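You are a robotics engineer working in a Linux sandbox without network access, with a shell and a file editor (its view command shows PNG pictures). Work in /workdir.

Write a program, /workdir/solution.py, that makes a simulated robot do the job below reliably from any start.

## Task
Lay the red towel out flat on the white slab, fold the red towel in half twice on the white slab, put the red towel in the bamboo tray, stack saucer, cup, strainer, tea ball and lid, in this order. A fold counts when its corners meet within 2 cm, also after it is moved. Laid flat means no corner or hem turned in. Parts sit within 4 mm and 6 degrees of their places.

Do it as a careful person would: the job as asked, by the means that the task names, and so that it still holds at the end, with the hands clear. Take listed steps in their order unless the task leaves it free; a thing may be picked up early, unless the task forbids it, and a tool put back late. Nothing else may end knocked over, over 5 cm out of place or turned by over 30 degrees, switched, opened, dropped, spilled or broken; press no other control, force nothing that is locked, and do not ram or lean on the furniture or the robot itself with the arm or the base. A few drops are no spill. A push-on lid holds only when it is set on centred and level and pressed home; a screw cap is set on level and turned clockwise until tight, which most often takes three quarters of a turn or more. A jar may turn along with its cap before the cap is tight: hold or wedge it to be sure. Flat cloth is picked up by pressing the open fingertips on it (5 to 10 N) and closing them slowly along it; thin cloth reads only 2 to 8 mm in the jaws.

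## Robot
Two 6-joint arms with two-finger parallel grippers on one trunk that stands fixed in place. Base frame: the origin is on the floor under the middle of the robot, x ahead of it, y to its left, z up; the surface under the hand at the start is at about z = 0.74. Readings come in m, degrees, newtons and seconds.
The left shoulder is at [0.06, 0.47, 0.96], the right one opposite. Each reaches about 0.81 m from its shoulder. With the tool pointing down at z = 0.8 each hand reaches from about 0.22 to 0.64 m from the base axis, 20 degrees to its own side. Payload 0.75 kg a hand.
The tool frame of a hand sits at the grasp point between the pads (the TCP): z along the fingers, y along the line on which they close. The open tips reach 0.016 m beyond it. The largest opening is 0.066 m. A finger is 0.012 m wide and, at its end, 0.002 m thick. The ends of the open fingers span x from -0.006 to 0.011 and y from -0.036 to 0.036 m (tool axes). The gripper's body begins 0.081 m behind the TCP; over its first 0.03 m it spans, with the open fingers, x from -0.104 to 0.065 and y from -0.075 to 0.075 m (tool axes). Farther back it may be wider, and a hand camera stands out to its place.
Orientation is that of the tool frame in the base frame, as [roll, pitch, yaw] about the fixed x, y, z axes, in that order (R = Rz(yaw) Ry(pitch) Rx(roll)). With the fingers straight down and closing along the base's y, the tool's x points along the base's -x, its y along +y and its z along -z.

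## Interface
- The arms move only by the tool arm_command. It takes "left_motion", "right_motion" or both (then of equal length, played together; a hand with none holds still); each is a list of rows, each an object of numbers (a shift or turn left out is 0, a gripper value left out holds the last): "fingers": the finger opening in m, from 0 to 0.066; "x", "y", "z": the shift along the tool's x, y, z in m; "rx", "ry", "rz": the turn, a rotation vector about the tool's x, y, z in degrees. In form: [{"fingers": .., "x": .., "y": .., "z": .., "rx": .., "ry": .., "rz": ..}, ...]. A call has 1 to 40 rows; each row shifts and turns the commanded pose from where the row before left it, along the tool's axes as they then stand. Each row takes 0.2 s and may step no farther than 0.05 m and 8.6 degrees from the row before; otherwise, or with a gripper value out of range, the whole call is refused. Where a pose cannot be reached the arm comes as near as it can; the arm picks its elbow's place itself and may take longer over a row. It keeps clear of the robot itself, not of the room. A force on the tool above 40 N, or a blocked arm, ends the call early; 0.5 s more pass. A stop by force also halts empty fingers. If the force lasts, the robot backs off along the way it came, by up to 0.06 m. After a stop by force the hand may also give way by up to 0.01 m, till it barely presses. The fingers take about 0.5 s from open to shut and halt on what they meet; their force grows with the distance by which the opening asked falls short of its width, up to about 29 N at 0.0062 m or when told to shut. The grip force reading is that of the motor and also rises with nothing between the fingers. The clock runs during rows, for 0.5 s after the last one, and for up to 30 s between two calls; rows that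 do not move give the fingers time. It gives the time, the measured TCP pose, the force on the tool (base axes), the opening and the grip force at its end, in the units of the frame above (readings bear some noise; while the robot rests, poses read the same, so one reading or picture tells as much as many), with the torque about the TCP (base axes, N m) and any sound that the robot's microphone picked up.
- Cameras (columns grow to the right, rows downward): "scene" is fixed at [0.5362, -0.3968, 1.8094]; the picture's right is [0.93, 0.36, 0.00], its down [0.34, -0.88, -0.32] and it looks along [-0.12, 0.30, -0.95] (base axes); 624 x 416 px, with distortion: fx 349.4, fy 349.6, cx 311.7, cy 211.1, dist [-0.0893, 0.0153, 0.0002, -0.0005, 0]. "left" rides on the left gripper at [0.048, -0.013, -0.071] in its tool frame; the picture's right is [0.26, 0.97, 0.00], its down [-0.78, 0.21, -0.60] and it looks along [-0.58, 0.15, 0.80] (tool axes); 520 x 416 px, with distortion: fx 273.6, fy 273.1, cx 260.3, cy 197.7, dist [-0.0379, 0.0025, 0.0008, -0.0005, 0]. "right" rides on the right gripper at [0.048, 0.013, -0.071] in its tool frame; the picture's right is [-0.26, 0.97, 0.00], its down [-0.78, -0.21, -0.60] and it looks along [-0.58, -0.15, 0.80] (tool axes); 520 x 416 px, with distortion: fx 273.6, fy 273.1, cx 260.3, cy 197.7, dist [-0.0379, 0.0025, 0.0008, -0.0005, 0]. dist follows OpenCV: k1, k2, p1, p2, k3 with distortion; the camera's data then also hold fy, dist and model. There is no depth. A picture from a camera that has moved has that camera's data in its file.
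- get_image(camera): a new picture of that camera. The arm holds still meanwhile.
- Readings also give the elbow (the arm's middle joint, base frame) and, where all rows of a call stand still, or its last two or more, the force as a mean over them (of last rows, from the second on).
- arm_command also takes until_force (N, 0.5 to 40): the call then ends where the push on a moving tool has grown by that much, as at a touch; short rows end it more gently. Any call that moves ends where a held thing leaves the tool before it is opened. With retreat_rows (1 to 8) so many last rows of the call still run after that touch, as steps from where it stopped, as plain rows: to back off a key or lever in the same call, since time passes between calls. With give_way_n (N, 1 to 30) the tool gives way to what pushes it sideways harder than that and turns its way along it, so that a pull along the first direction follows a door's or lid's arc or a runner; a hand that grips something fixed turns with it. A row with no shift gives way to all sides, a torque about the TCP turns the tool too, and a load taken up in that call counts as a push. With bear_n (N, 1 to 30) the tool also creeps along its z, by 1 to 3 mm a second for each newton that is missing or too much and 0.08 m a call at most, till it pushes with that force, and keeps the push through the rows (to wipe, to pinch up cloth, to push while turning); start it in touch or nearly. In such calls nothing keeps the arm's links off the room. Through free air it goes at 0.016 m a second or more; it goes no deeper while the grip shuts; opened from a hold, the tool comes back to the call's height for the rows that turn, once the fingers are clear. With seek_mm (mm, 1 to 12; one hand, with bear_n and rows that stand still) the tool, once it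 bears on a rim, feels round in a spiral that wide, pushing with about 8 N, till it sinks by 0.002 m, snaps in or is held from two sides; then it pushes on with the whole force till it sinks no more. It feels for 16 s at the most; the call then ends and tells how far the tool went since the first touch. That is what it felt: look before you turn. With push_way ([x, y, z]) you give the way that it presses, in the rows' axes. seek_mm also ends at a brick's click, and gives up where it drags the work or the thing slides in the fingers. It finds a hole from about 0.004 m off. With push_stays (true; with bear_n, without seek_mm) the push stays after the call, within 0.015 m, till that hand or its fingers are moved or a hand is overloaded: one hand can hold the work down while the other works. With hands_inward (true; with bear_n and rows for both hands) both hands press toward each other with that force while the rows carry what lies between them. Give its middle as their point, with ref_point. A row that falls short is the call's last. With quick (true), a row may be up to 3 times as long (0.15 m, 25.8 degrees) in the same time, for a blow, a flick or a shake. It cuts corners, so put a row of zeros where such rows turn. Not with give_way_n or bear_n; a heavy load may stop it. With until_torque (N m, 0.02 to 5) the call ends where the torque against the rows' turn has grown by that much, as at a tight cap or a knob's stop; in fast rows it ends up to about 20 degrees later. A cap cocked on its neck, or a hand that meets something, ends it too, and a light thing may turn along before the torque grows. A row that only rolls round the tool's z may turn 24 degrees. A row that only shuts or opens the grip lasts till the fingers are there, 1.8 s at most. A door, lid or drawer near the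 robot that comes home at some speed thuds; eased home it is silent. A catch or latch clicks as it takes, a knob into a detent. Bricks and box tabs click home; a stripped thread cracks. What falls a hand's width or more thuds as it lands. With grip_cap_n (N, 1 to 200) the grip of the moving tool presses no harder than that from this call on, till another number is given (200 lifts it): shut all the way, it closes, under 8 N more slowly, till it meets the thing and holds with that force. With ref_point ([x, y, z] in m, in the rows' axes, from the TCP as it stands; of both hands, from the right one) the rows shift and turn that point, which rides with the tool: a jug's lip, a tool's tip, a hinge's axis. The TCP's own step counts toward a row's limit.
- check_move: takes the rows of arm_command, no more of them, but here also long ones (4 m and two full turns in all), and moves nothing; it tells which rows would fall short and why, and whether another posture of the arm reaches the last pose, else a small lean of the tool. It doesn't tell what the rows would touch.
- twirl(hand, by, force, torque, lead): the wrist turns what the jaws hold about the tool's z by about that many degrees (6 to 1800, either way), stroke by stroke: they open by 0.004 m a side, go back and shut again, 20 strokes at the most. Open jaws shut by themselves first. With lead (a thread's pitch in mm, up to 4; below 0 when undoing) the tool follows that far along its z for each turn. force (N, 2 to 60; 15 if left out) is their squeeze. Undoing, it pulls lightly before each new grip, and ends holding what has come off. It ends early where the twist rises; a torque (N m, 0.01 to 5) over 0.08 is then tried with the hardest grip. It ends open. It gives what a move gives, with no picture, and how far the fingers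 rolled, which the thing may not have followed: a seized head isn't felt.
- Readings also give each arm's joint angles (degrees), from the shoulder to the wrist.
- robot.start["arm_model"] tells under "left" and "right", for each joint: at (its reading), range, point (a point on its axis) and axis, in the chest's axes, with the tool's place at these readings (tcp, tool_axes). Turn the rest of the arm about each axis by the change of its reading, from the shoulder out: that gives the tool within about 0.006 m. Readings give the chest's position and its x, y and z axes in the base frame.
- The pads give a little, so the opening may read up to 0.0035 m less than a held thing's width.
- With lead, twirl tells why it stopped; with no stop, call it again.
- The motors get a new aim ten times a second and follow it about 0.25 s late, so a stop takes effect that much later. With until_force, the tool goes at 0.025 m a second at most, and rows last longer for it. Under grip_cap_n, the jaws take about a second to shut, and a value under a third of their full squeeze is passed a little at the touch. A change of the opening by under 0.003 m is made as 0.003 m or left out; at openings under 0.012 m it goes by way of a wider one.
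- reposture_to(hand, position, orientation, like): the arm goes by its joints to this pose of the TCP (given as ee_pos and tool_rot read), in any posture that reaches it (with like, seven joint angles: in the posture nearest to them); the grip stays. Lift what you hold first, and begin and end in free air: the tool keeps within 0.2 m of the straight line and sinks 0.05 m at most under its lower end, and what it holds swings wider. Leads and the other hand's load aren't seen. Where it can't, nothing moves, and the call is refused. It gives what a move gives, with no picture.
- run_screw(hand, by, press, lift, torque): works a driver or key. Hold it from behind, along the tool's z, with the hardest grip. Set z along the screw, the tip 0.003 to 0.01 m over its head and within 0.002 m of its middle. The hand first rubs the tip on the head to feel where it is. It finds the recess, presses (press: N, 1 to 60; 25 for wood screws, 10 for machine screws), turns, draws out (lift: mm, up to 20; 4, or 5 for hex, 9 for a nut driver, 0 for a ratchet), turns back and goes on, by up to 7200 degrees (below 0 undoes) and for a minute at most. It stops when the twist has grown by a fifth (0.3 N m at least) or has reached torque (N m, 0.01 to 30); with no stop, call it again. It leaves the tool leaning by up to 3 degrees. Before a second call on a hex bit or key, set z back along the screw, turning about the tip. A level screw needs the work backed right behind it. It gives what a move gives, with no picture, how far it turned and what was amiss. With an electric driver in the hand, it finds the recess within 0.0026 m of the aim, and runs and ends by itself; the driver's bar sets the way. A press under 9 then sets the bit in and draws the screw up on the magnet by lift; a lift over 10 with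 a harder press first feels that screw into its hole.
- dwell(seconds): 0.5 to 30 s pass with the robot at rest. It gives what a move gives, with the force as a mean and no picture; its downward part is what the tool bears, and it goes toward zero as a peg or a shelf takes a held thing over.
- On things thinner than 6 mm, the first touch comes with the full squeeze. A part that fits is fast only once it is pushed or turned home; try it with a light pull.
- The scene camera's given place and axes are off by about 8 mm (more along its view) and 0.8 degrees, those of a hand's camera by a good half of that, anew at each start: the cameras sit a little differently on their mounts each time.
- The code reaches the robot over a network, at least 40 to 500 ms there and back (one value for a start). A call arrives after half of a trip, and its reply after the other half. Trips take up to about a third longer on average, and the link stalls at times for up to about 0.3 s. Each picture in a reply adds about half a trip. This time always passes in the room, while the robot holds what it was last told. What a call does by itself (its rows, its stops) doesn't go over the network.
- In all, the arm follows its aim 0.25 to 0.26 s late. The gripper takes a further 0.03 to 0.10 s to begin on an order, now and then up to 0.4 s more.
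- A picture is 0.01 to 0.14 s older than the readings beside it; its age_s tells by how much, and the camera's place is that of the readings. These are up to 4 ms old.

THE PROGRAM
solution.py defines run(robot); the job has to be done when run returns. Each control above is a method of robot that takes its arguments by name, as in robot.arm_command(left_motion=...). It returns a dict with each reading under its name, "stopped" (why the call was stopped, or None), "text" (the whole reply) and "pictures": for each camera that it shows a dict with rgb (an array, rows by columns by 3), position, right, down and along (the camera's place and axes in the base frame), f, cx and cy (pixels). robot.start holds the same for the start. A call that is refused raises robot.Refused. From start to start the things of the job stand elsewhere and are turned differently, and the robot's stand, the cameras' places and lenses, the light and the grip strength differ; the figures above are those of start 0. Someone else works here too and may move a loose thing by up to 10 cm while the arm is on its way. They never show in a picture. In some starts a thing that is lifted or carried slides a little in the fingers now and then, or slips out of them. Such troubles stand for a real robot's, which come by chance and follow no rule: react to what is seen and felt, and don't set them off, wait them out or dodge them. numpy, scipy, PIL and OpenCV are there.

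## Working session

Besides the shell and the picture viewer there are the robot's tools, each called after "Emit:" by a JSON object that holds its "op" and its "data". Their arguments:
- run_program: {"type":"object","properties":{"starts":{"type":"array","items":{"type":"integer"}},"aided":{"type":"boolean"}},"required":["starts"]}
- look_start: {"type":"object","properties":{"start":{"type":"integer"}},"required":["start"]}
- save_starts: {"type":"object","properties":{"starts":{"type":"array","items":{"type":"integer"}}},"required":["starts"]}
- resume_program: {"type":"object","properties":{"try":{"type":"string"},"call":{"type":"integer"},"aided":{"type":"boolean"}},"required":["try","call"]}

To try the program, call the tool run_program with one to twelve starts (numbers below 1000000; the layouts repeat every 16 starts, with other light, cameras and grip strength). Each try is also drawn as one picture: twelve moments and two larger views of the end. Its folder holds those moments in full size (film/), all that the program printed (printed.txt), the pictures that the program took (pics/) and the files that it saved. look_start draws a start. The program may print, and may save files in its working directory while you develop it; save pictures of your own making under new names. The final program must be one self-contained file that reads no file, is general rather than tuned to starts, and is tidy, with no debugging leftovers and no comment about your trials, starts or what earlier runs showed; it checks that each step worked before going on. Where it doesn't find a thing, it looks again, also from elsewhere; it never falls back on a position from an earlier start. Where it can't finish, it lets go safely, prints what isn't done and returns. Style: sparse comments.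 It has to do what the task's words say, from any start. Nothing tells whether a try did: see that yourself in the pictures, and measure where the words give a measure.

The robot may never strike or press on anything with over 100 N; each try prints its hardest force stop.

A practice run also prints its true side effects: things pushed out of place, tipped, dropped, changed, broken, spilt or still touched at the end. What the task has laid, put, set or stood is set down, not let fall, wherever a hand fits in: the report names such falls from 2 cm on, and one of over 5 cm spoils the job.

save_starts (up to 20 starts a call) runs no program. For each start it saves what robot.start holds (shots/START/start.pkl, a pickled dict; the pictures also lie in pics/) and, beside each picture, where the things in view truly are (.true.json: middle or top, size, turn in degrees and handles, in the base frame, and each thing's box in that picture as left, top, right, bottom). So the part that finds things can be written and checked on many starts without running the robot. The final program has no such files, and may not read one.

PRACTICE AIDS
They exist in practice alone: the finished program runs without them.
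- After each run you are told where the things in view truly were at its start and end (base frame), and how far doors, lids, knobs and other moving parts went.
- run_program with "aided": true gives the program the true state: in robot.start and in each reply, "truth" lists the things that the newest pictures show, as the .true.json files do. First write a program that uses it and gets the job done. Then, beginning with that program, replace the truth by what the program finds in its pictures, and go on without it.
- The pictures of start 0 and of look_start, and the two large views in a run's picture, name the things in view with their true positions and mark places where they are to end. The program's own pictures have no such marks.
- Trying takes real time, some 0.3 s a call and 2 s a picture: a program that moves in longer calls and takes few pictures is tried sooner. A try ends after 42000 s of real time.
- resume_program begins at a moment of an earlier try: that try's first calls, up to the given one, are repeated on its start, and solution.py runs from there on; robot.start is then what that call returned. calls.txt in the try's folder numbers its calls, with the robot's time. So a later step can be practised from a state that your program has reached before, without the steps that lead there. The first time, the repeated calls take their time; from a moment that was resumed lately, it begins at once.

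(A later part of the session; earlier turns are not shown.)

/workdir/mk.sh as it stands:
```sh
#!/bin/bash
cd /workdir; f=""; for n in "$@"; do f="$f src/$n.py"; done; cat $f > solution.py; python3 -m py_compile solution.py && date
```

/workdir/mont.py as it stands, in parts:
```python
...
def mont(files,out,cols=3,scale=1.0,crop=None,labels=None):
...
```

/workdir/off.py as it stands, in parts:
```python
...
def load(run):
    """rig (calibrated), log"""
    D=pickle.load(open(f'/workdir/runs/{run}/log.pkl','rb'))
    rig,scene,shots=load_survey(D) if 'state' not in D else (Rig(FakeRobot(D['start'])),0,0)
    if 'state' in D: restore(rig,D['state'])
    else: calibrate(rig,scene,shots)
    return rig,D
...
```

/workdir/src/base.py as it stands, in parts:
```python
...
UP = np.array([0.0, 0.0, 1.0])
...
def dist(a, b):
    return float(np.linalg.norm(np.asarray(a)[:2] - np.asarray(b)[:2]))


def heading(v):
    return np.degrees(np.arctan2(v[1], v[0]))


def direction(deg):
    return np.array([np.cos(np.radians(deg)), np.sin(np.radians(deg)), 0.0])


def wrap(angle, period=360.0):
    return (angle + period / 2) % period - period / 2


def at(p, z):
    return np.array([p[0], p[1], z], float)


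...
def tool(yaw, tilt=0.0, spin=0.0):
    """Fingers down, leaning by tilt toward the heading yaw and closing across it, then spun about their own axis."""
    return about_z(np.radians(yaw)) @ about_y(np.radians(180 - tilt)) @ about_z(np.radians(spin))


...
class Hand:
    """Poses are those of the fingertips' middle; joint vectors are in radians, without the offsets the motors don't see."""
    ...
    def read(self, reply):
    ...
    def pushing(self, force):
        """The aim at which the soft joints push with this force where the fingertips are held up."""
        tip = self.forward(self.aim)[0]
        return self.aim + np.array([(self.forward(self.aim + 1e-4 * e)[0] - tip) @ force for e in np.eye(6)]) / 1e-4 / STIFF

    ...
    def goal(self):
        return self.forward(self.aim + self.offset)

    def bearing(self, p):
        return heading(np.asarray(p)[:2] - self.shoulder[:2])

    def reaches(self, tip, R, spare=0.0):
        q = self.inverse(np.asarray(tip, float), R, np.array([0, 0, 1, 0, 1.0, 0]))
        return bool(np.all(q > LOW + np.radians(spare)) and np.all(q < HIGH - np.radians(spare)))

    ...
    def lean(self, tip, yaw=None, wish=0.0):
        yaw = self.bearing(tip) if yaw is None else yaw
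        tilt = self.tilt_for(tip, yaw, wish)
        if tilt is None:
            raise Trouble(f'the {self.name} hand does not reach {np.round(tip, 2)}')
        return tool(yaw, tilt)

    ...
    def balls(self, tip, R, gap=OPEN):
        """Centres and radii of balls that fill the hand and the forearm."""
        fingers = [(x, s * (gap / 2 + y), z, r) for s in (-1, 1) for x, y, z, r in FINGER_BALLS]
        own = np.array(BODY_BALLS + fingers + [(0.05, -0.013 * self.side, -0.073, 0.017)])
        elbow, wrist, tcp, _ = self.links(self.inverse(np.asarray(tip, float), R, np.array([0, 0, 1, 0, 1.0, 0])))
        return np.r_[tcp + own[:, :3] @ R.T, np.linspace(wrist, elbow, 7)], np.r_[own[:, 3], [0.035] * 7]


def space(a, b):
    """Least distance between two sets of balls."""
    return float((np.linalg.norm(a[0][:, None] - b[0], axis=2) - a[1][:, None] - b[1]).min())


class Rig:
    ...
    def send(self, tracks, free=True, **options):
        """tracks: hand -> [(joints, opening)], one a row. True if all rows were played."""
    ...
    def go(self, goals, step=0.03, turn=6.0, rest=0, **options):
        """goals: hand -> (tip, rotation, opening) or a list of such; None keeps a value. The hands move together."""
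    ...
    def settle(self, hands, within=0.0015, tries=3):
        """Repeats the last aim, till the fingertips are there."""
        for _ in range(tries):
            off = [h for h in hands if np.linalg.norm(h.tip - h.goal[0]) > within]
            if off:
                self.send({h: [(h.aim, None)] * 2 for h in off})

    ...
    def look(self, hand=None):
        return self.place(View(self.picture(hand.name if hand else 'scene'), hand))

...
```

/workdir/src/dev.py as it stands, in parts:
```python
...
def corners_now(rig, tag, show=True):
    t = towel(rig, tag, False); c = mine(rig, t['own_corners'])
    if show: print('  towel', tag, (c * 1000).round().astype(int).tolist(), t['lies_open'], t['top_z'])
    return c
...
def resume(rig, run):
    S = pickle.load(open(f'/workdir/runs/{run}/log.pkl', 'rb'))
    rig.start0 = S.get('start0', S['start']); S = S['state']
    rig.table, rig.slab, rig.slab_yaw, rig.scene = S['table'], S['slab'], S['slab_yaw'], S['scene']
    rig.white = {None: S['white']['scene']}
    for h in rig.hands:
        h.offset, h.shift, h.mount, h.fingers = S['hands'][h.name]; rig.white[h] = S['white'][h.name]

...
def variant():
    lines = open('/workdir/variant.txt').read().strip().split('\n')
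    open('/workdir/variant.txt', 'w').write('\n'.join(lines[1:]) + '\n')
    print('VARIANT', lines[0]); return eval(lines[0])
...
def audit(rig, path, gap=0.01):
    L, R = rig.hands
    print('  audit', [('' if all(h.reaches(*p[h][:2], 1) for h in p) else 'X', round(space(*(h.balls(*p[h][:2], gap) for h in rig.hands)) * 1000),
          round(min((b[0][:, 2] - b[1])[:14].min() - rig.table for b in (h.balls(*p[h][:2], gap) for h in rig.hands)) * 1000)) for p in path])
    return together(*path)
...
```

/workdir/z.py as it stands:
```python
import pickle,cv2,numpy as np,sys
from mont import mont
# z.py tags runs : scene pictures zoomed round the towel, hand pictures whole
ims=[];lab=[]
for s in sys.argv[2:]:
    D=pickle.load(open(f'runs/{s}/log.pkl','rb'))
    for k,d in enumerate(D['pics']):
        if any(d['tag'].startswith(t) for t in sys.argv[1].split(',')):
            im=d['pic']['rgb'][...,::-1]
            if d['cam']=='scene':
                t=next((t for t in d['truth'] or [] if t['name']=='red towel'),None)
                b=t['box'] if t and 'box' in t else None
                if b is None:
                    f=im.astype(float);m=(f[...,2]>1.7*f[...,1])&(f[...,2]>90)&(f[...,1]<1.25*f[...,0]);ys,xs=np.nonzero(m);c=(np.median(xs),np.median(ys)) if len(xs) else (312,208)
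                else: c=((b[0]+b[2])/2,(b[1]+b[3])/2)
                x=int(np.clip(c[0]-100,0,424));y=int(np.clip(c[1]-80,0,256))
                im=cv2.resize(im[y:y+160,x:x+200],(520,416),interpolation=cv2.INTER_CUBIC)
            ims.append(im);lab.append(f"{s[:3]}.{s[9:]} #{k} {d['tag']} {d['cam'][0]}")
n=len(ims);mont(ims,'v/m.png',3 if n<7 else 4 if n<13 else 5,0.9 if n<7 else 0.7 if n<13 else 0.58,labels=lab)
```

Emit:
{"op": "resume_program", "data": {"try": "040_start9", "call": 177, "aided": true}}

```text
start 9: the program ran to its end; ended at 337 s after 29 calls; force stops 0; side effects: towel tray was pushed out of place; tea towel is still touched; picture: runs/041_start9/film.png
truly, at the start (base frame, m): red towel middle [0.563, 0.052, 0.76], its own corners [[0.603, 0.163, 0.741], [0.512, 0.047, 0.741], [0.54, -0.07, 0.741], [0.663, 0.089, 0.741]], 22% lying open; white slab top [0.448, -0.02, 0.74], turned -90.0 degrees; towel tray top [0.435, -0.298, 0.746], turned -84.0 degrees; green saucer middle [0.303, 0.278, 0.757], turned -137.0 degrees; green tea cup middle [0.668, 0.216, 0.773], turned -141.0 degrees; tea strainer middle [0.464, 0.261, 0.771], turned 169.0 degrees; pressed tea ball middle [0.53, 0.27, 0.762], turned -87.0 degrees; green cup lid middle [0.551, 0.357, 0.766], turned -88.0 degrees; bamboo tray middle [0.435, -0.298, 0.751], turned -84.0 degrees
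truly, at the end (base frame, m): red towel middle [0.42, 0.093, 0.758], its own corners [[0.316, 0.162, 0.743], [0.38, 0.114, 0.754], [0.308, 0.008, 0.816], [0.384, -0.028, 0.753]], 35% lying open; white slab top [0.448, -0.02, 0.74], turned -90.0 degrees; towel tray top [0.423, -0.419, 0.746], turned -91.0 degrees; green saucer middle [0.303, 0.278, 0.757], turned -137.0 degrees; green tea cup middle [0.668, 0.216, 0.773], turned -141.0 degrees; tea strainer middle [0.464, 0.261, 0.771], turned 169.0 degrees; pressed tea ball middle [0.53, 0.27, 0.762], turned -87.0 degrees; green cup lid middle [0.551, 0.357, 0.766], turned -88.0 degrees; tea board middle [0.415, 0.309, 0.747], turned -86.0 degrees
    corner left [372. 115.] True
    corner right [296.  20.] True
  audit [('', 6, 71)]
  pinch left down [ 0.8 -1.4  3.1] shut [-4.7 -2.6  2.5] gap 0.0075 t 313.5
  pinch right down [2.2 4.  3.3] shut [ 4.3 -2.6  2.2] gap 0.0083 t 313.5
  audit [('', 21, 278), ('', 42, 473), ('', 32, 479), ('', 26, 482), ('', 21, 485)]
  taut 0.09061765319436339 0.09747296438321898 0.09803148694284858 0.0022 0.0023
  towel hang [[279, 95, 776], [273, 111, 1084], [287, 10, 1178], [305, 1, 812]] 0.09 1.179
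  audit [('', 21, 445), ('', 21, 415), ('', 21, 359), ('', 33, 255), ('', 21, 232), ('', 21, 194)]
  towel over [[314, 163, 742], [404, 96, 786], [408, 11, 885], [384, -25, 752]] 0.35 0.886
    over left [361. 191.] False
    over right [374. -26.] True
    over left [341. 189.] False
    over right [374. -26.] True
    over left [326. 193.] False
    over right [374. -25.] True
    over left [316. 196.] False
    over right [373. -25.] True
TROUBLE no tail
```

```bash
cd /workdir && python3 z.py corner,hang,over,down,fold2,in,end 041_start9
```

```text
(no output)
```

View /workdir/v/m.png

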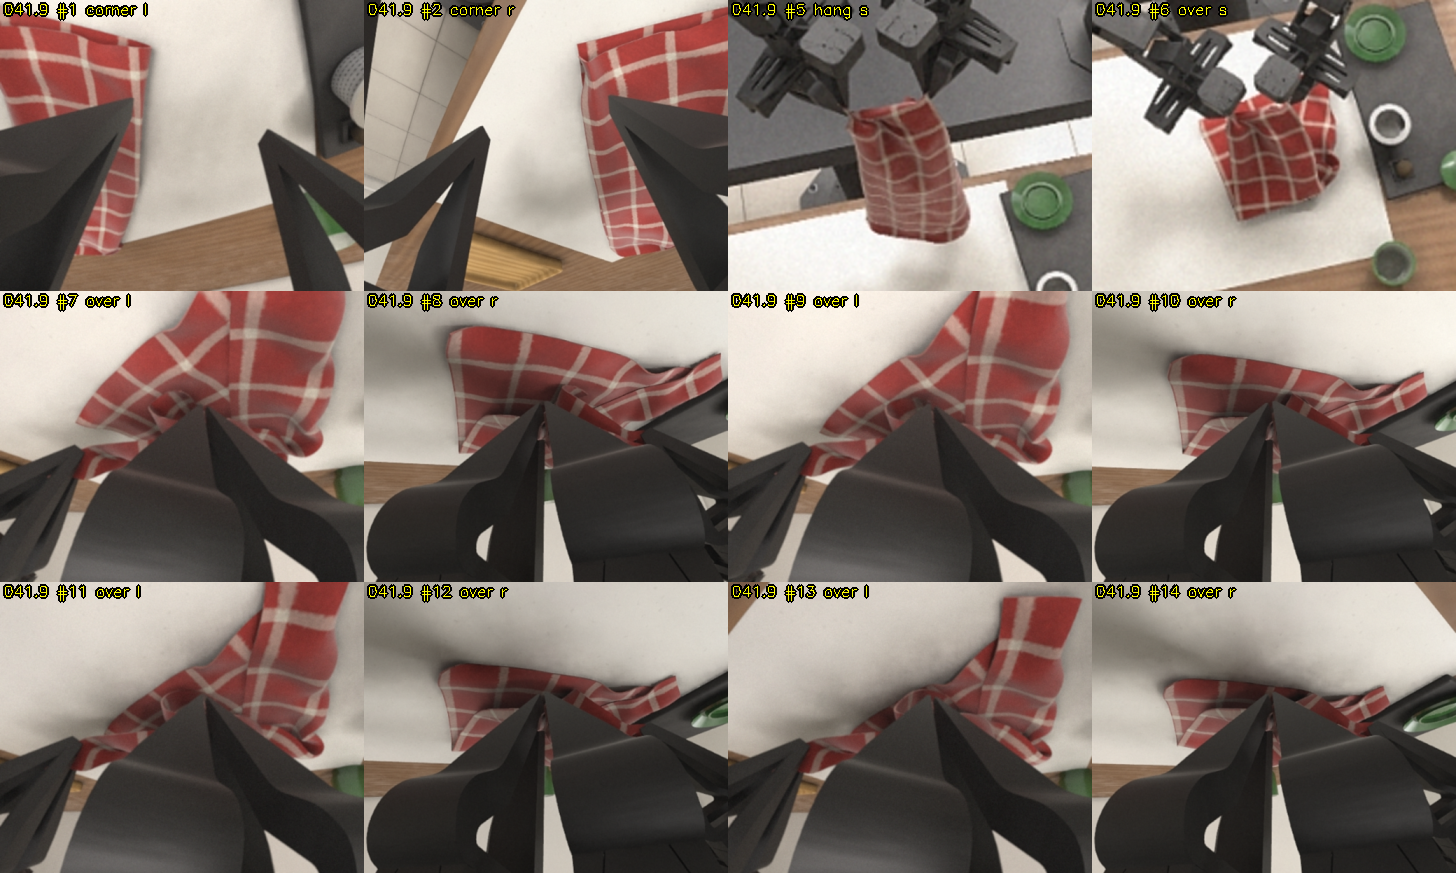

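```bash
cd /workdir && python3 - <<'EOF'
import pickle,numpy as np,cv2
D=pickle.load(open('runs/041_start9/log.pkl','rb'))
for d in D['pics'][:7]:
    t=[t for t in d['truth'] or [] if t['name']=='red towel']
    print(d['tag'],d['cam'],d['clock'],t[0]['own_corners'] if t else None)
for m in D['moves'][:9]:
    print(m['clock'],m['n'],m['ok'],[(np.round(m[h]['tip']*1000,1).tolist(),m[h]['gap'],m[h]['F'].tolist()) for h in('left','right')])
from mont import mont
mont([D['pics'][k]['pic']['rgb'][...,::-1] for k in (1,2,3,4)],'v/m.png',2,1.4,labels=list('abcd'))
EOF
```

```text
 scene 294.8 [[0.61, -0.224, 0.741], [0.296, 0.02, 0.741], [0.302, 0.014, 0.744], [0.605, -0.225, 0.744]]
corner left 299.5 [[0.61, -0.224, 0.741], [0.296, 0.02, 0.741], [0.302, 0.014, 0.744], [0.605, -0.225, 0.744]]
corner right 299.5 [[0.61, -0.224, 0.741], [0.296, 0.02, 0.741], [0.302, 0.014, 0.744], [0.605, -0.225, 0.744]]
shut left 313.5 [[0.601, -0.222, 0.741], [0.298, 0.016, 0.741], [0.311, 0.013, 0.765], [0.597, -0.222, 0.744]]
shut right 313.5 [[0.601, -0.222, 0.741], [0.298, 0.016, 0.741], [0.311, 0.013, 0.765], [0.597, -0.222, 0.744]]
hang scene 322.9 [[0.28, 0.093, 0.777], [0.274, 0.109, 1.085], [0.287, 0.008, 1.179], [0.305, -0.001, 0.813]]
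over scene 329.8 [[0.316, 0.161, 0.743], [0.405, 0.093, 0.787], [0.408, 0.008, 0.886], [0.384, -0.028, 0.753]]
299.5 19 True [([401.8, 133.8, 827.7], 0.066, [-5.5, 6.7, 0.9]), ([289.1, -10.3, 820.9], 0.066, [-5.1, -10.2, 0.6])]
302.1 9 True [([394.1, 117.0, 818.0], 0.066, [0.1, -0.2, 2.2]), ([299.2, -3.5, 815.3], 0.066, [3.7, 9.5, -4.3])]
303.5 4 True [([372.9, 92.3, 755.5], 0.062, [0.4, 0.2, 2.6]), ([316.5, 20.8, 755.2], 0.062, [-2.8, -4.9, 3.2])]
304.5 2 True [([376.0, 92.6, 753.7], 0.062, [-4.2, 4.2, 3.4]), ([316.7, 21.1, 754.9], 0.062, [-2.2, -2.3, 2.3])]
305.7 3 True [([375.2, 91.2, 742.2], 0.0627, [-6.7, 8.8, 13.5]), ([319.6, 26.1, 742.4], 0.0623, [-4.9, -10.1, 7.5])]
313.5 11 True [([369.7, 90.0, 741.6], 0.0075, [-5.7, 5.2, 19.0]), ([321.7, 19.6, 741.3], 0.0083, [-3.6, -9.2, 18.3])]
315.6 3 True [([373.4, 94.9, 776.8], 0.0022, [5.2, -5.3, -6.2]), ([319.1, 22.6, 777.4], 0.0023, [4.0, 9.3, -6.6])]
317.1 5 True [([378.3, 85.7, 799.5], 0.0022, [-2.8, -3.5, -6.5]), ([320.5, 7.2, 804.3], 0.0023, [6.4, 13.3, -3.2])]
322.9 24 True [([296.7, 119.8, 1154.8], 0.0022, [4.5, -11.2, 5.3]), ([295.8, 21.7, 1155.5], 0.0023, [-3.6, -4.7, -4.5])]
```

View /workdir/v/m.png

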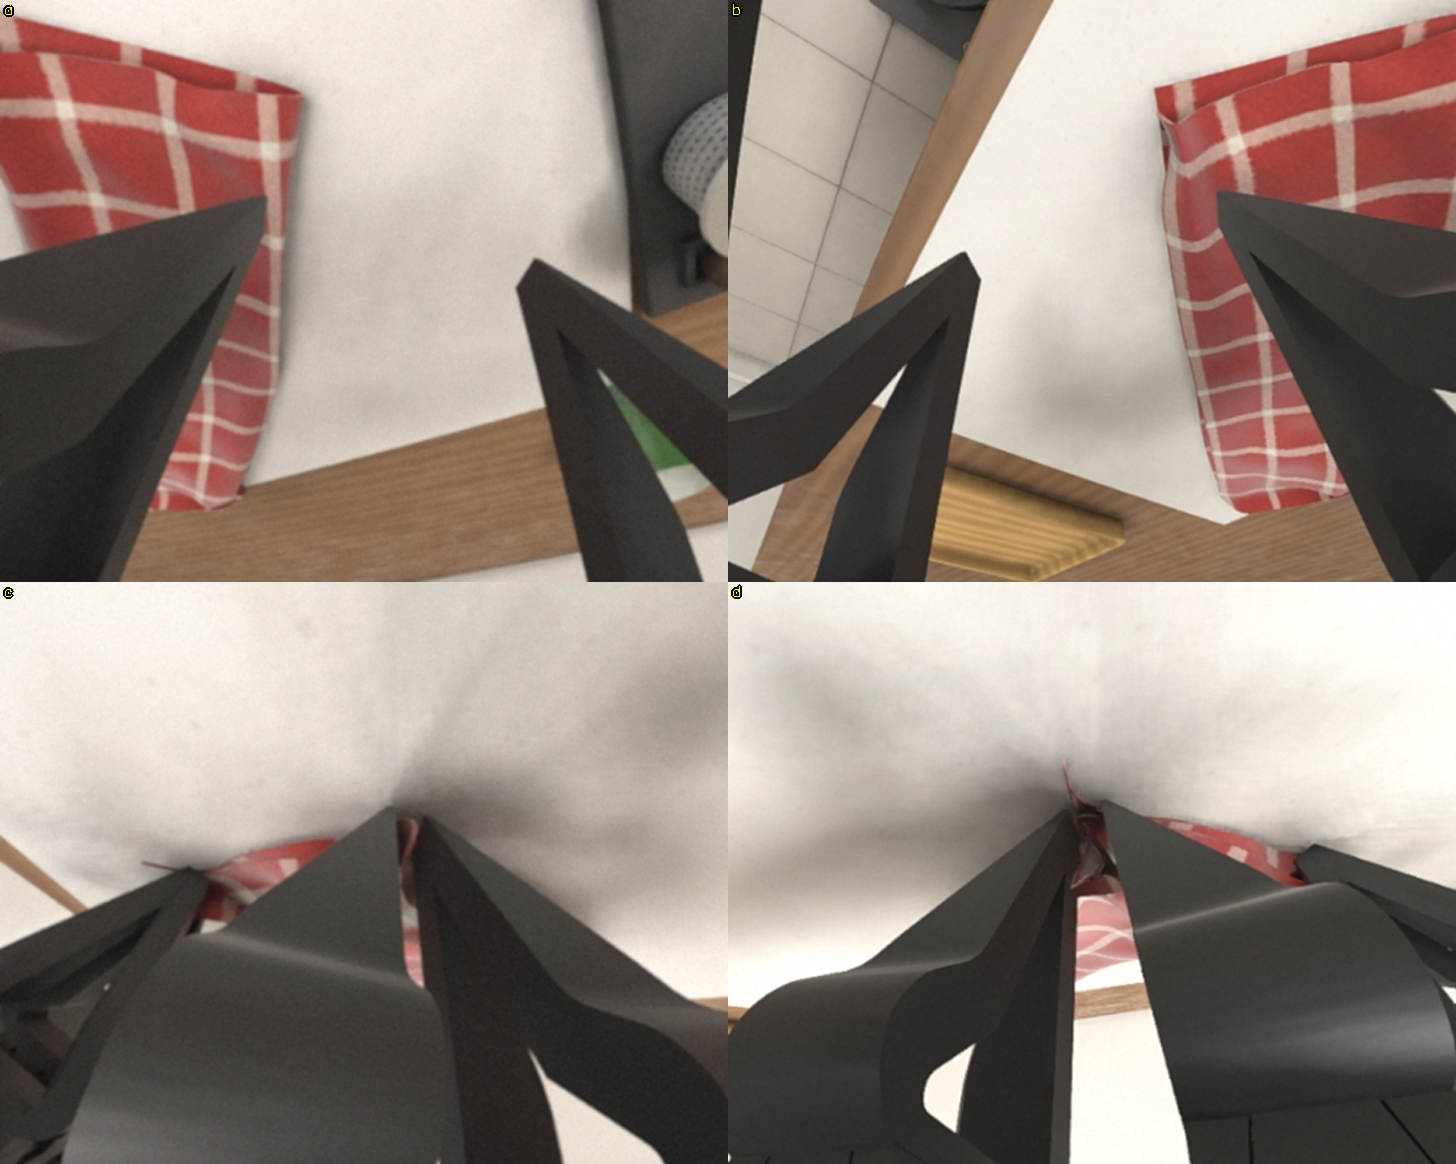

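```bash
cd /workdir && python3 - <<'EOF'
import pickle,numpy as np,glob
for r in sorted(glob.glob('runs/0[234]*_start9')):
    try: D=pickle.load(open(r+'/log.pkl','rb'))
    except: continue
    M=D['moves']
    for i,m in enumerate(M[1:],1):
        if any(M[i-1][h]['gap']>0.03 and m[h]['gap']<0.02 and m[h]['tip'][2]<0.75 for h in('left','right')):
            print(r[5:8],'%.0f'%m['clock'],' | '.join(h[0]+' F%.0f z%.1f '%(m[h]['F'][2],m[h]['tip'][2]*1000-740)+' '.join('%.1f'%(x[h]['gap']*1000) for x in M[i:i+6]) for h in('left','right') if m[h]['gap']<0.02 and M[i-1][h]['gap']>0.03))
EOF
grep -n "grip_force" runs/041_start9/printed.txt | head -3; python3 - <<'EOF'
import pickle
D=pickle.load(open('/workdir/runs/041_start9/log.pkl','rb'))
for m in D['moves'][4:7]: print([l for l in m['text'].split('\n') if 'grip' in l or 'gap' in l or 'held' in l])
EOF
```

```text
020 237 l F17 z-1.0 2.5 2.5 2.5 2.5 16.3 66.0 | r F19 z-0.1 5.2 2.3 2.3 2.3 16.3 66.0
021 271 r F18 z0.7 8.5 2.6 2.6 2.6 2.6 22.1
023 269 l F3 z5.6 6.6 2.9 2.7 2.7 2.9 2.9 | r F4 z2.2 7.4 4.9 4.2 4.2 3.8 3.8
025 326 r F18 z2.7 9.7 5.6 5.6 5.6 5.6 5.1
026 328 r F19 z2.3 8.1 3.4 3.4 3.4 3.4 3.4
028 234 l F13 z-0.6 2.9 2.9 2.9 2.9 15.9 15.9 | r F19 z0.0 7.5 2.3 2.3 2.3 16.1 66.0
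030 279 l F2 z2.4 5.9 3.4 3.4 3.4 3.4 3.5 | r F-0 z1.7 10.7 2.3 2.3 2.2 2.2 2.2
031 320 r F4 z6.7 6.6 6.8 6.8 39.8
032 239 l F4 z-0.1 15.5 9.7 3.4 3.5 3.4 3.6 | r F5 z0.2 15.9 13.4 3.9 3.9 3.9 3.9
033 234 l F11 z-2.9 1.6 1.6 1.6 2.0 45.4 66.0 | r F20 z0.6 4.7 2.2 2.2 2.5 44.9 65.8
034 244 l F19 z-0.7 2.5 2.3 2.3 2.3 2.3 15.9 | r F18 z-0.0 8.5 2.1 2.1 2.1 2.1 16.1
035 246 l F13 z1.4 2.0 2.0 | r F11 z-0.3 0.0 0.0
036 257 l F17 z0.3 8.5 8.1 8.3 8.1 8.1 8.1 | r F18 z-0.6 2.3 2.3 2.3 2.3 2.3 2.3
037 236 l F2 z9.9 0.0 0.0 0.0 0.0 66.0 66.0 | r F4 z7.4 0.0 0.0 0.0 0.0 66.0 66.0
037 267 l F12 z0.0 2.0 1.7 1.6 1.6 1.6 45.0 | r F14 z0.3 2.5 2.3 2.3 2.3 2.3 44.9
037 312 l F21 z0.1 8.1 2.5 2.5 2.5 | r F12 z0.8 4.9 2.3 2.3 2.3
039 359 l F2 z3.8 0.0 0.0 | r F10 z22.8 2.2 2.2
041 314 l F19 z1.6 7.5 2.2 2.2 2.2 2.2 2.2 | r F18 z1.3 8.3 2.3 2.3 2.3 2.3 2.3
['left_finger_gap: 0.0627', 'left_grip_force: 1.9', 'right_finger_gap: 0.0623', 'right_grip_force: 1.1']
['left_finger_gap: 0.0075', 'left_grip_force: 2.7', 'right_finger_gap: 0.0083', 'right_grip_force: 6.6']
['left_finger_gap: 0.0022', 'left_grip_force: 21.7', 'right_finger_gap: 0.0023', 'right_grip_force: 25.5']
```

```bash
cd /workdir && python3 - <<'EOF'
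import pickle,numpy as np,glob,re
D=pickle.load(open('/workdir/runs/041_start9/log.pkl','rb'))
print(D['moves'][5]['text'][:1500])
for r in sorted(glob.glob('runs/0[1234]*_start9')):
    try: D=pickle.load(open(r+'/log.pkl','rb'))
    except: continue
    M=D['moves']
    for i,m in enumerate(M[1:],1):
        if any(M[i-1][h]['gap']>0.03 and m[h]['gap']<0.02 and m[h]['tip'][2]<0.75 for h in('left','right')) and 'text' in m:
            g=lambda x,h: re.search(h+r'_grip_force: (\S+)',x['text']).group(1)
            print(r[5:8],'%.1f'%(m['clock']-M[i-1]['clock']),m['ok'],' | '.join(h[0]+' F%.0f '%(m[h]['F'][2])+' '.join('%.1f(%s)'%(x[h]['gap']*1000,g(x,h)) for x in M[i:i+2]) for h in('left','right') if m[h]['gap']<0.02 and M[i-1][h]['gap']>0.03))
EOF
sed -n 1,12p runs/041_start9/calls.txt | cut -c1-200; tail -32 runs/041_start9/calls.txt | head -14
```

```text
clock: 313.5
left_ee_pos: [0.3754, 0.0955, 0.7627]
left_tool_rot: [-178.8, 29.7, 100.8]
left_ft_force: [-5.7, 5.2, 19.0]
left_mean force: [-5.84, 5.97, 19.24]
left_wrist_torque: [0.13, 0.16, -0.04]
left_finger_gap: 0.0075
left_grip_force: 2.7
left_joint angles: [42.6, 35.2, 0.0, 106.2, 52.3, 23.2, -83.0]
left_elbow: [0.2228, 0.32, 1.1712]
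right_ee_pos: [0.3221, 0.0102, 0.7571]
right_tool_rot: [-179.0, 27.0, -175.3]
right_ft_force: [-3.6, -9.2, 18.3]
right_mean force: [-4.22, -8.81, 18.71]
right_wrist_torque: [-0.41, 0.06, -0.06]
right_finger_gap: 0.0083
right_grip_force: 6.6
right_joint angles: [70.2, 48.8, 0.0, 77.6, -34.2, 48.2, 87.7]
right_elbow: [0.15, -0.221, 1.1132]
left joints allow a turn about the tool's z of: [90.0, -260.0]
right joints allow a turn about the tool's z of: [80.0, -130.0]
chest position: [-0.0006, -0.0002, 0.96]
chest axes: [[1.0, 0.0, 0.0007], [0.0, 1.0, 0.0001], [-0.0007, -0.0001, 1.0]]
014 3.0 True l F15 10.7(28.1) 5.3(27.8)
014 7.2 True r F17 2.2(7.8) 2.0(7.3)
014 7.4 True l F17 3.0(10.7) 2.9(10.9)
014 8.2 True r F14 7.7(3.3) 2.1(26.0)
018 4.0 True l F1 0.0(19.5) 0.0(18.8) | r F2 0.0(20.4) 0.0(20.1)
019 7.5 True l F12 5.2(4.1) 2.3(28.0) | r F16 8.2(11.5) 5.5(3.2)
020 13.2 True l F17 2.5(25.0) 2.5(24.5) | r F19 5.2(5.9) 2.3(28.1)
021 8.8 True r F18 8.5(10.3) 2.6(28.1)
023 3.9 False l F3 6.6(0.2) 2.9(27.5) | r F4 7.4(0.0) 4.9(17.6)
025 3.8 True r F18 9.7(27.8) 5.6(16.9)
026 7.8 True r F19 8.1(8.4) 3.4(29.0)
028 8.6 True l F13 2.9(11.2) 2.9(10.4) | r F19 7.5(8.1) 2.3(28.2)
030 2.4 False l F2 5.9(3.1) 3.4(27.7) | r F-0 10.7(0.6) 2.3(28.5)
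031 2.7 True r F4 6.6(27.9) 6.8(28.3)
032 3.8 False l F4 15.5(0.1) 9.7(0.0) | r F5 15.9(0.1) 13.4(0.1)
033 7.8 True l F11 1.6(27.8) 1.6(27.7) | r F20 4.7(3.1) 2.2(27.9)
034 8.8 True l F19 2.5(28.3) 2.3(28.3) | r F18 8.5(6.7) 2.1(28.4)
035 4.4 True l F13 2.0(27.7) 2.0(28.0) | r F11 0.0(22.3) 0.0(21.7)
036 14.4 True l F17 8.5(24.2) 8.1(22.8) | r F18 2.3(18.9) 2.3(18.7)
037 4.8 True l F2 0.0(21.2) 0.0(20.9) | r F4 0.0(21.2) 0.0(20.9)
037 9.0 True l F12 2.0(28.0) 1.7(27.7) | r F14 2.5(22.8) 2.3(22.7)
037 8.1 True l F21 8.1(7.2) 2.5(27.3) | r F12 4.9(4.7) 2.3(28.0)
039 3.7 True l F2 0.0(21.0) 0.0(21.1) | r F10 2.2(20.6) 2.2(20.3)
041 7.8 True l F19 7.5(2.7) 2.2(21.7) | r F18 8.3(6.6) 2.3(25.5)
1 3.4 s arm_command
2 3.5 s get_image
3 6.3 s arm_command
4 6.4 s get_image
5 6.5 s get_image
6 11.1 s arm_command
7 11.2 s get_image
8 11.3 s get_image
9 15.0 s arm_command
10 15.1 s get_image
11 15.2 s get_image
12 17.2 s arm_command
175 290.6 s get_image
176 294.8 s arm_command
177 294.8 s get_image
178 295.0 s get_image
179 299.5 s arm_command
180 299.5 s get_image
181 299.7 s get_image
182 302.1 s arm_command
183 303.5 s arm_command
184 304.5 s arm_command
185 305.7 s arm_command
186 313.5 s arm_command
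187 313.7 s get_image
188 313.8 s get_image
```

```bash
cd /workdir && cat > src/e22.py <<'EOF'

import re
def grip_of(rig, h): return rig.last[h.name + '_grip_force']
def pinch2(rig, poses, width=0.06, force=2.0, depth=0.002):
    rig.go({h: [(p + 0.06 * UP, R, width), (p + 0.012 * UP, R)] for h, (p, R) in poses.items()})
    rig.settle(poses, 0.002)
    rig.go({h: (p - depth * UP, R) for h, (p, R) in poses.items()}, step=0.005, free=False)
    down = {h: h.aim for h in poses}
    log = {h: [(h.force[2], *((h.tip - poses[h][0]) * 1000).round(1))] for h in poses}
    for _ in range(3):
        rows = int(max(h.gap for h in poses) / 0.009) + 1
        if rig.send({h: [(h.pushing(-force * UP), w) for w in [None, *np.linspace(h.gap, 0.014, rows + 1)[1:]]] for h in poses}, free=False): break
    for h in poses: log[h].append((h.force[2], *((h.tip - poses[h][0]) * 1000).round(1), h.gap))
    rig.send({h: [(down[h], 0), (down[h], 0)] for h in poses}, free=False)
    for h in poses:
        log[h].append((h.force[2], *((h.tip - poses[h][0]) * 1000).round(1), h.gap, grip_of(rig, h)))
        rig.look(h, 'shut')
        print('  ', h.name, [tuple(map(float, l)) for l in log[h]])
def job(rig):
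    L, R = rig.hands
    resume(rig, '040_start9'); z = rig.table; V = variant()
    for k in range(V['n']):
        c = corners_now(rig, 'x', False)
        P = {}
        for h, (i, j), inward in ((L, (1, 2), direction(5)), (R, (0, 3), direction(95))):
            m = at((c[i] + c[j]) / 2, z)
            p = m + V['bite'] * inward
            yaw = h.bearing(p) + wrap(heading(inward) - h.bearing(p), 180)
            P[h] = (p, h.lean(p, yaw))
        if k == 0: print([np.degrees(np.arccos(-Rt[2, 2])).round() for p, Rt in P.values()]); audit(rig, [P], 0.06)
        pinch2(rig, P, V['w'], V['f'], V['d'])
        rig.go({h: (p + 0.04 * UP + 0.01 * direction(50), Rt) for h, (p, Rt) in P.items()}, step=0.01)
        for h in P: rig.look(h, 'up')
        c2 = corners_now(rig, 'x', False)
        print('pairs %.0f %.0f' % (dist(c[1], c[2]) * 1000, dist(c[0], c[3]) * 1000), 'lifted z', ((c2[[1, 2, 0, 3], 2] - z) * 1000).round(), L.gap, R.gap)
        rig.go({h: (p + 0.004 * UP, Rt) for h, (p, Rt) in P.items()}, step=0.01)
        rig.go({h: [(None, None, 0.015), (None, None, 0.03), (None, None, 0.045), (h.goal[0] + 0.06 * UP,)] for h in rig.hands}, step=0.015, free=False)
EOF
printf "dict(n=3,bite=0.022,w=0.06,f=1,d=0.002)\ndict(n=3,bite=0.03,w=0.066,f=1,d=0.002)\n" > variant.txt; ./mk.sh base cam calib cloth dev towel tray fold e22
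```

```text
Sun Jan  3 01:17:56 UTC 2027
```

Emit:
{"op": "resume_program", "data": {"try": "040_start9", "call": 177, "aided": true}}

```text
start 9: the program ran to its end; ended at 295 s after 1 calls; force stops 0; side effects: towel tray was pushed out of place; picture: runs/042_start9/film.png
truly, at the start (base frame, m): red towel middle [0.563, 0.052, 0.76], its own corners [[0.603, 0.163, 0.741], [0.512, 0.047, 0.741], [0.54, -0.07, 0.741], [0.663, 0.089, 0.741]], 22% lying open; white slab top [0.448, -0.02, 0.74], turned -90.0 degrees; towel tray top [0.435, -0.298, 0.746], turned -84.0 degrees; green saucer middle [0.303, 0.278, 0.757], turned -137.0 degrees; green tea cup middle [0.668, 0.216, 0.773], turned -141.0 degrees; tea strainer middle [0.464, 0.261, 0.771], turned 169.0 degrees; pressed tea ball middle [0.53, 0.27, 0.762], turned -87.0 degrees; green cup lid middle [0.551, 0.357, 0.766], turned -88.0 degrees; bamboo tray middle [0.435, -0.298, 0.751], turned -84.0 degrees
truly, at the end (base frame, m): red towel middle [0.485, -0.061, 0.745], its own corners [[0.61, -0.224, 0.741], [0.296, 0.02, 0.741], [0.302, 0.014, 0.744], [0.605, -0.225, 0.744]], 47% lying open; white slab top [0.448, -0.02, 0.74], turned -90.0 degrees; towel tray top [0.423, -0.419, 0.746], turned -91.0 degrees; green saucer middle [0.303, 0.278, 0.757], turned -137.0 degrees; green tea cup middle [0.668, 0.216, 0.773], turned -141.0 degrees; tea strainer middle [0.464, 0.261, 0.771], turned 169.0 degrees; pressed tea ball middle [0.53, 0.27, 0.762], turned -87.0 degrees; green cup lid middle [0.551, 0.357, 0.766], turned -88.0 degrees; bamboo tray middle [0.423, -0.419, 0.751], turned -91.0 degrees; tea board middle [0.415, 0.309, 0.747], turned -86.0 degrees
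VARIANT dict(n=3,bite=0.022,w=0.06,f=1,d=0.002)
TROUBLE the right hand does not reach [ 0.61 -0.2   0.74]
```

```bash
cd /workdir && python3 z.py shut,up 042_start9
```

```text
Traceback (most recent call last):
  File "/workdir/z.py", line 19, in <module>
    n=len(ims);mont(ims,'v/m.png',3 if n<7 else 4 if n<13 else 5,0.9 if n<7 else 0.7 if n<13 else 0.58,labels=lab)
               ~~~~^^^^^^^^^^^^^^^^^^^^^^^^^^^^^^^^^^^^^^^^^^^^^^^^^^^^^^^^^^^^^^^^^^^^^^^^^^^^^^^^^^^^^^^^^^^^^^^
  File "/workdir/mont.py", line 12, in mont
    H=max(i.shape[0] for i in ims);W=max(i.shape[1] for i in ims)
ValueError: max() iterable argument is empty
```

View /workdir/v/m.png

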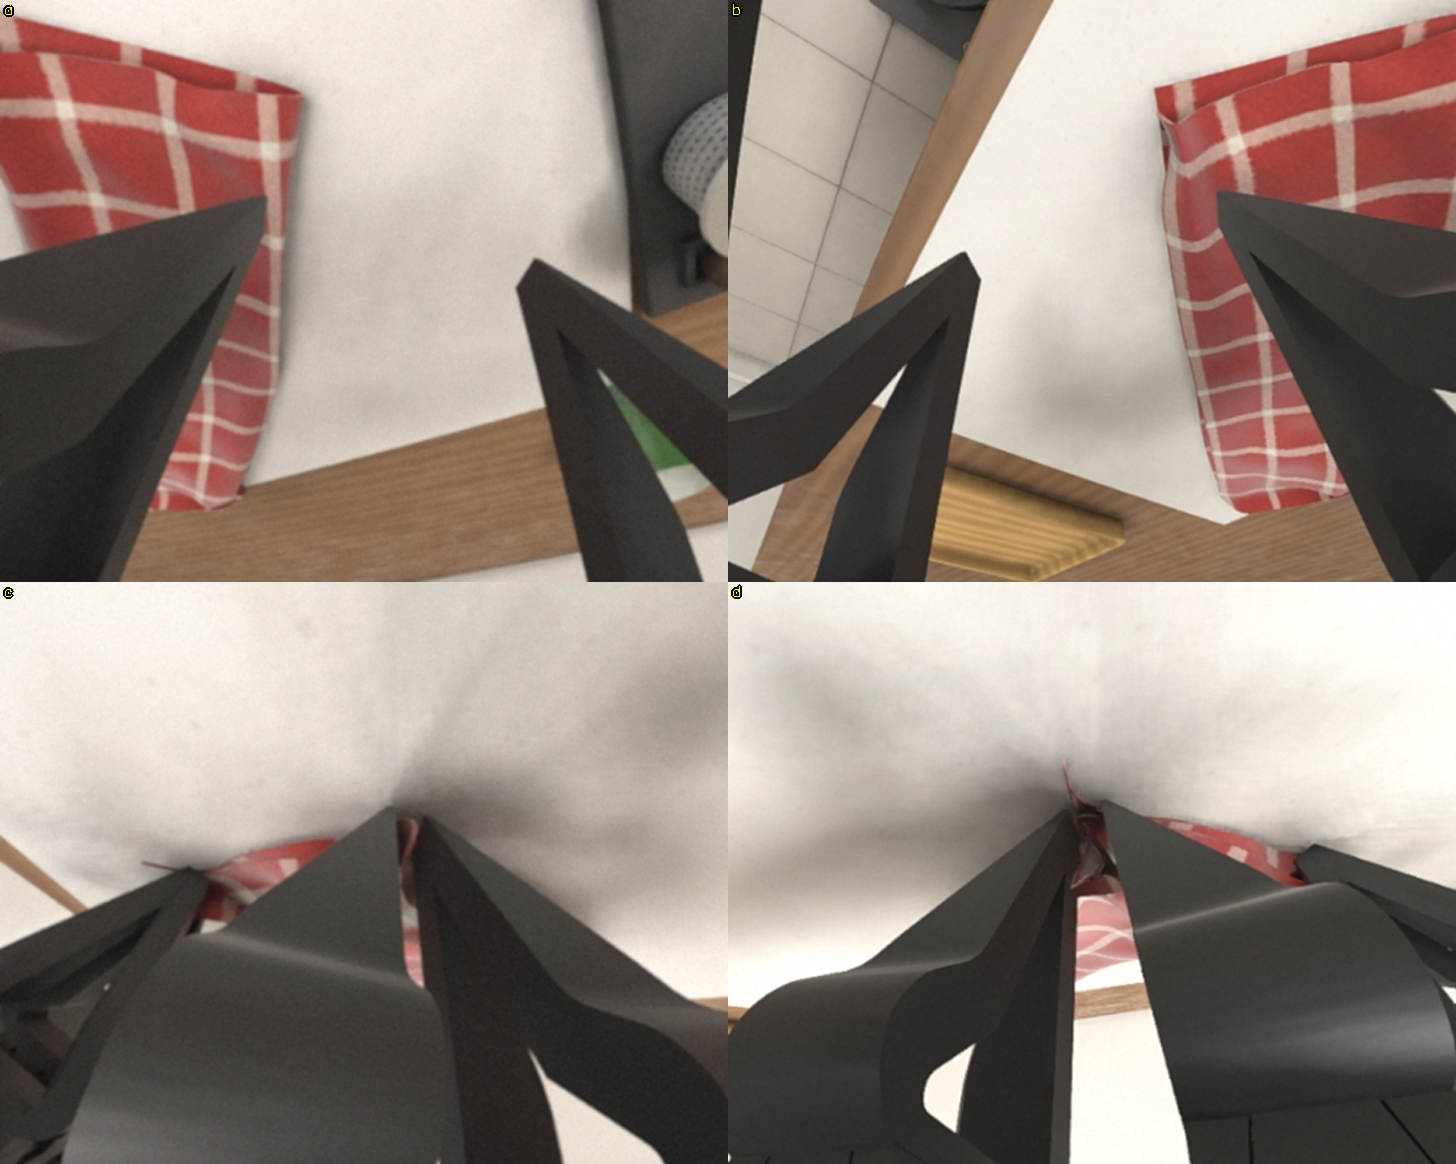

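```bash
cd /workdir && python3 - <<'EOF'
s=open('src/e22.py').read()
s=s.replace("((L, (1, 2), direction(5)), (R, (0, 3), direction(95)))","((R, (1, 2), direction(5)),)")
s=s.replace("; audit(rig, [P], 0.06)","").replace("for h in rig.hands}, step=0.015, free=False)","for h in P}, step=0.015, free=False)")
s=s.replace("    for k in range(V['n']):","    rig.go({R: ([0.3, 0, 0.86], tool(5))})\n    for k in range(V['n']):")
open('src/e22.py','w').write(s)
EOF
printf "dict(n=4,bite=0.022,w=0.06,f=1,d=0.002)\ndict(n=4,bite=0.03,w=0.066,f=1,d=0.002)\n" > variant.txt; ./mk.sh base cam calib cloth dev towel tray fold e22
```

```text
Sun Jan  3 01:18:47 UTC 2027
```

Emit:
{"op": "resume_program", "data": {"try": "040_start9", "call": 177, "aided": true}}

```text
start 9: the program ran to its end; ended at 369 s after 53 calls; force stops 0; side effects: towel tray was pushed out of place; picture: runs/043_start9/film.png
truly, at the start (base frame, m): red towel middle [0.563, 0.052, 0.76], its own corners [[0.603, 0.163, 0.741], [0.512, 0.047, 0.741], [0.54, -0.07, 0.741], [0.663, 0.089, 0.741]], 22% lying open; white slab top [0.448, -0.02, 0.74], turned -90.0 degrees; towel tray top [0.435, -0.298, 0.746], turned -84.0 degrees; green saucer middle [0.303, 0.278, 0.757], turned -137.0 degrees; green tea cup middle [0.668, 0.216, 0.773], turned -141.0 degrees; tea strainer middle [0.464, 0.261, 0.771], turned 169.0 degrees; pressed tea ball middle [0.53, 0.27, 0.762], turned -87.0 degrees; green cup lid middle [0.551, 0.357, 0.766], turned -88.0 degrees; bamboo tray middle [0.435, -0.298, 0.751], turned -84.0 degrees
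truly, at the end (base frame, m): red towel middle [0.459, -0.041, 0.746], its own corners [[0.576, -0.209, 0.741], [0.29, 0.035, 0.741], [0.277, 0.038, 0.751], [0.57, -0.208, 0.744]], 45% lying open; white slab top [0.448, -0.02, 0.74], turned -90.0 degrees; towel tray top [0.423, -0.419, 0.746], turned -91.0 degrees; green saucer middle [0.303, 0.278, 0.757], turned -137.0 degrees; green tea cup middle [0.668, 0.216, 0.773], turned -141.0 degrees; tea strainer middle [0.464, 0.261, 0.771], turned 169.0 degrees; pressed tea ball middle [0.53, 0.27, 0.762], turned -87.0 degrees; green cup lid middle [0.551, 0.357, 0.766], turned -88.0 degrees; tea board middle [0.415, 0.309, 0.747], turned -86.0 degrees
VARIANT dict(n=4,bite=0.022,w=0.06,f=1,d=0.002)
[np.float64(0.0)]
   right [(8.5, -0.7, 0.7, 0.8), (11.3, -2.0, 4.4, 0.8, 0.0118), (0.1, -2.1, 4.7, 0.9, 0.0023, 28.1)]
pairs 8 5 lifted z [31. 50.  1.  4.] 0.066 0.0023
   right [(6.0, 1.5, 0.6, 1.4), (11.1, 5.3, -1.0, 1.1, 0.014), (-1.5, 6.2, -0.9, 2.6, 0.0031, 28.2)]
pairs 8 4 lifted z [49. 50.  1.  4.] 0.066 0.0031
   right [(4.1, -1.3, 1.0, 0.7), (9.1, -1.8, 2.8, 0.7, 0.012), (-3.7, -0.3, 5.5, 2.2, 0.0029, 28.1)]
pairs 16 3 lifted z [44. 47.  1.  4.] 0.066 0.0029
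   right [(2.6, 0.9, 0.5, 1.4), (8.7, -0.6, 1.8, 0.8, 0.0146), (-1.3, -1.0, 2.3, 1.1, 0.0032, 28.3)]
pairs 11 6 lifted z [48. 52.  1.  4.] 0.066 0.0032
```

```bash
cd /workdir && python3 z.py shut,up 043_start9
```

```text
(no output)
```

View /workdir/v/m.png

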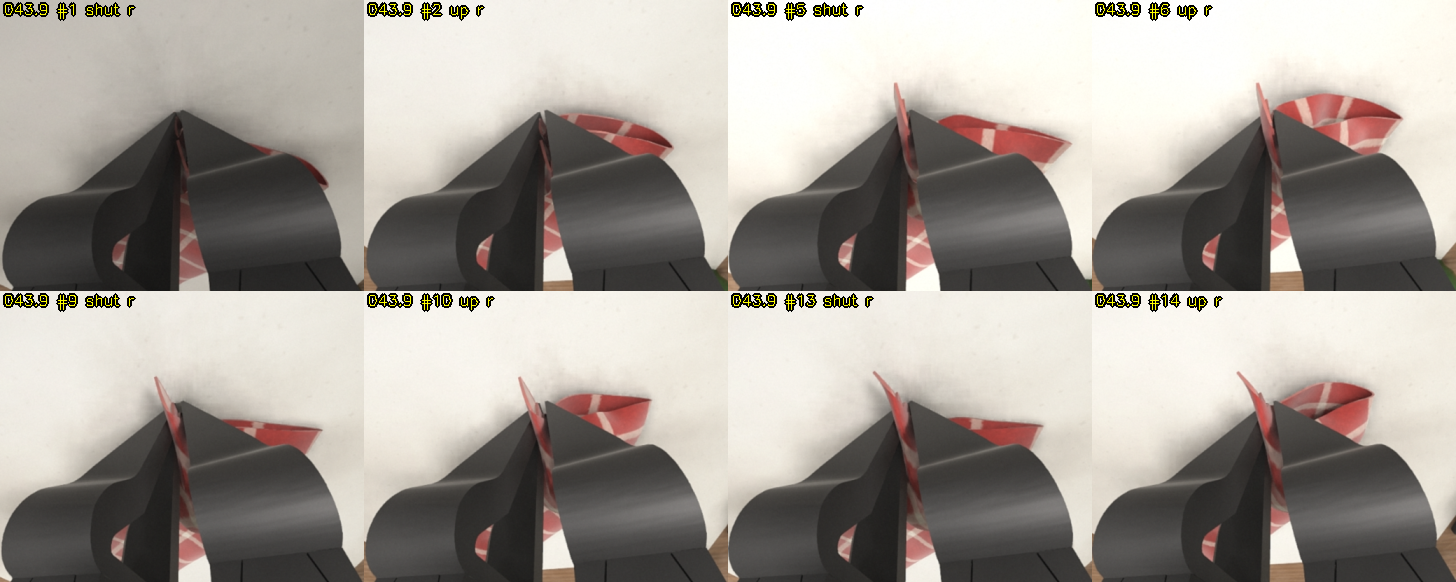

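```bash
cd /workdir && cat > t1.py <<'EOF'
import pickle,numpy as np
exec(open('src/base.py').read())
S=pickle.load(open('shots/9/start.pkl','rb'))
L,R=Hand('left',S),Hand('right',S)
z=0.74
for a,mid in ((-40,[0.35,0.06]),(0,[0.36,0.07])):
  for d in (0.093,0.104):
    for first,second in ((L,R),(R,L)):
      out=[]
      for lift in (0.005,0.02):
        best=None
        for y1 in range(20,100,10):
          for lean in range(0,62,3):
            p1=at(np.r_[mid,0]+first.side*d/2*direction(a+90),z+lift); p2=at(np.r_[mid,0]+second.side*d/2*direction(a+90),z)
            R1=tool(a-y1*first.side,lean)
            if not first.reaches(p1,R1,2): continue
            b1=first.balls(p1,R1,0.003)
            low=(b1[0][:,2]-b1[1]); low=min(low[:14].min(),low[22:].min())-z
            if low<0.012: continue
            s=[min(space(b1,second.balls(p2+h*UP,tool(a-y2*second.side),0.066)) for h in (0,0.02,0.05,0.08)) for y2 in (45,35)]
            if best is None or s[0]>best[0][0]: best=(np.round(s,3),y1,lean,round(low,3))
        out.append(best)
      print(a,d,first.name,out)
EOF
python3 t1.py
```

```text
-40 0.093 left [(array([0.032, 0.025]), 80, 48, np.float64(0.013)), (array([0.05 , 0.044]), 90, 57, np.float64(0.012))]
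-40 0.093 right [(array([0.032, 0.025]), 80, 48, np.float64(0.013)), (array([0.05 , 0.044]), 90, 57, np.float64(0.012))]
-40 0.104 left [(array([0.043, 0.036]), 80, 48, np.float64(0.013)), (array([0.06 , 0.054]), 80, 57, np.float64(0.012))]
-40 0.104 right [(array([0.043, 0.036]), 80, 48, np.float64(0.013)), (array([0.06 , 0.054]), 80, 57, np.float64(0.012))]
0 0.093 left [(array([0.032, 0.025]), 80, 48, np.float64(0.013)), (array([0.05 , 0.044]), 90, 57, np.float64(0.012))]
0 0.093 right [(array([0.032, 0.025]), 80, 48, np.float64(0.013)), (array([0.05 , 0.044]), 90, 57, np.float64(0.012))]
0 0.104 left [(array([0.043, 0.036]), 80, 48, np.float64(0.013)), (array([0.06 , 0.054]), 80, 57, np.float64(0.012))]
0 0.104 right [(array([0.043, 0.036]), 80, 48, np.float64(0.013)), (array([0.06 , 0.054]), 80, 57, np.float64(0.012))]
```

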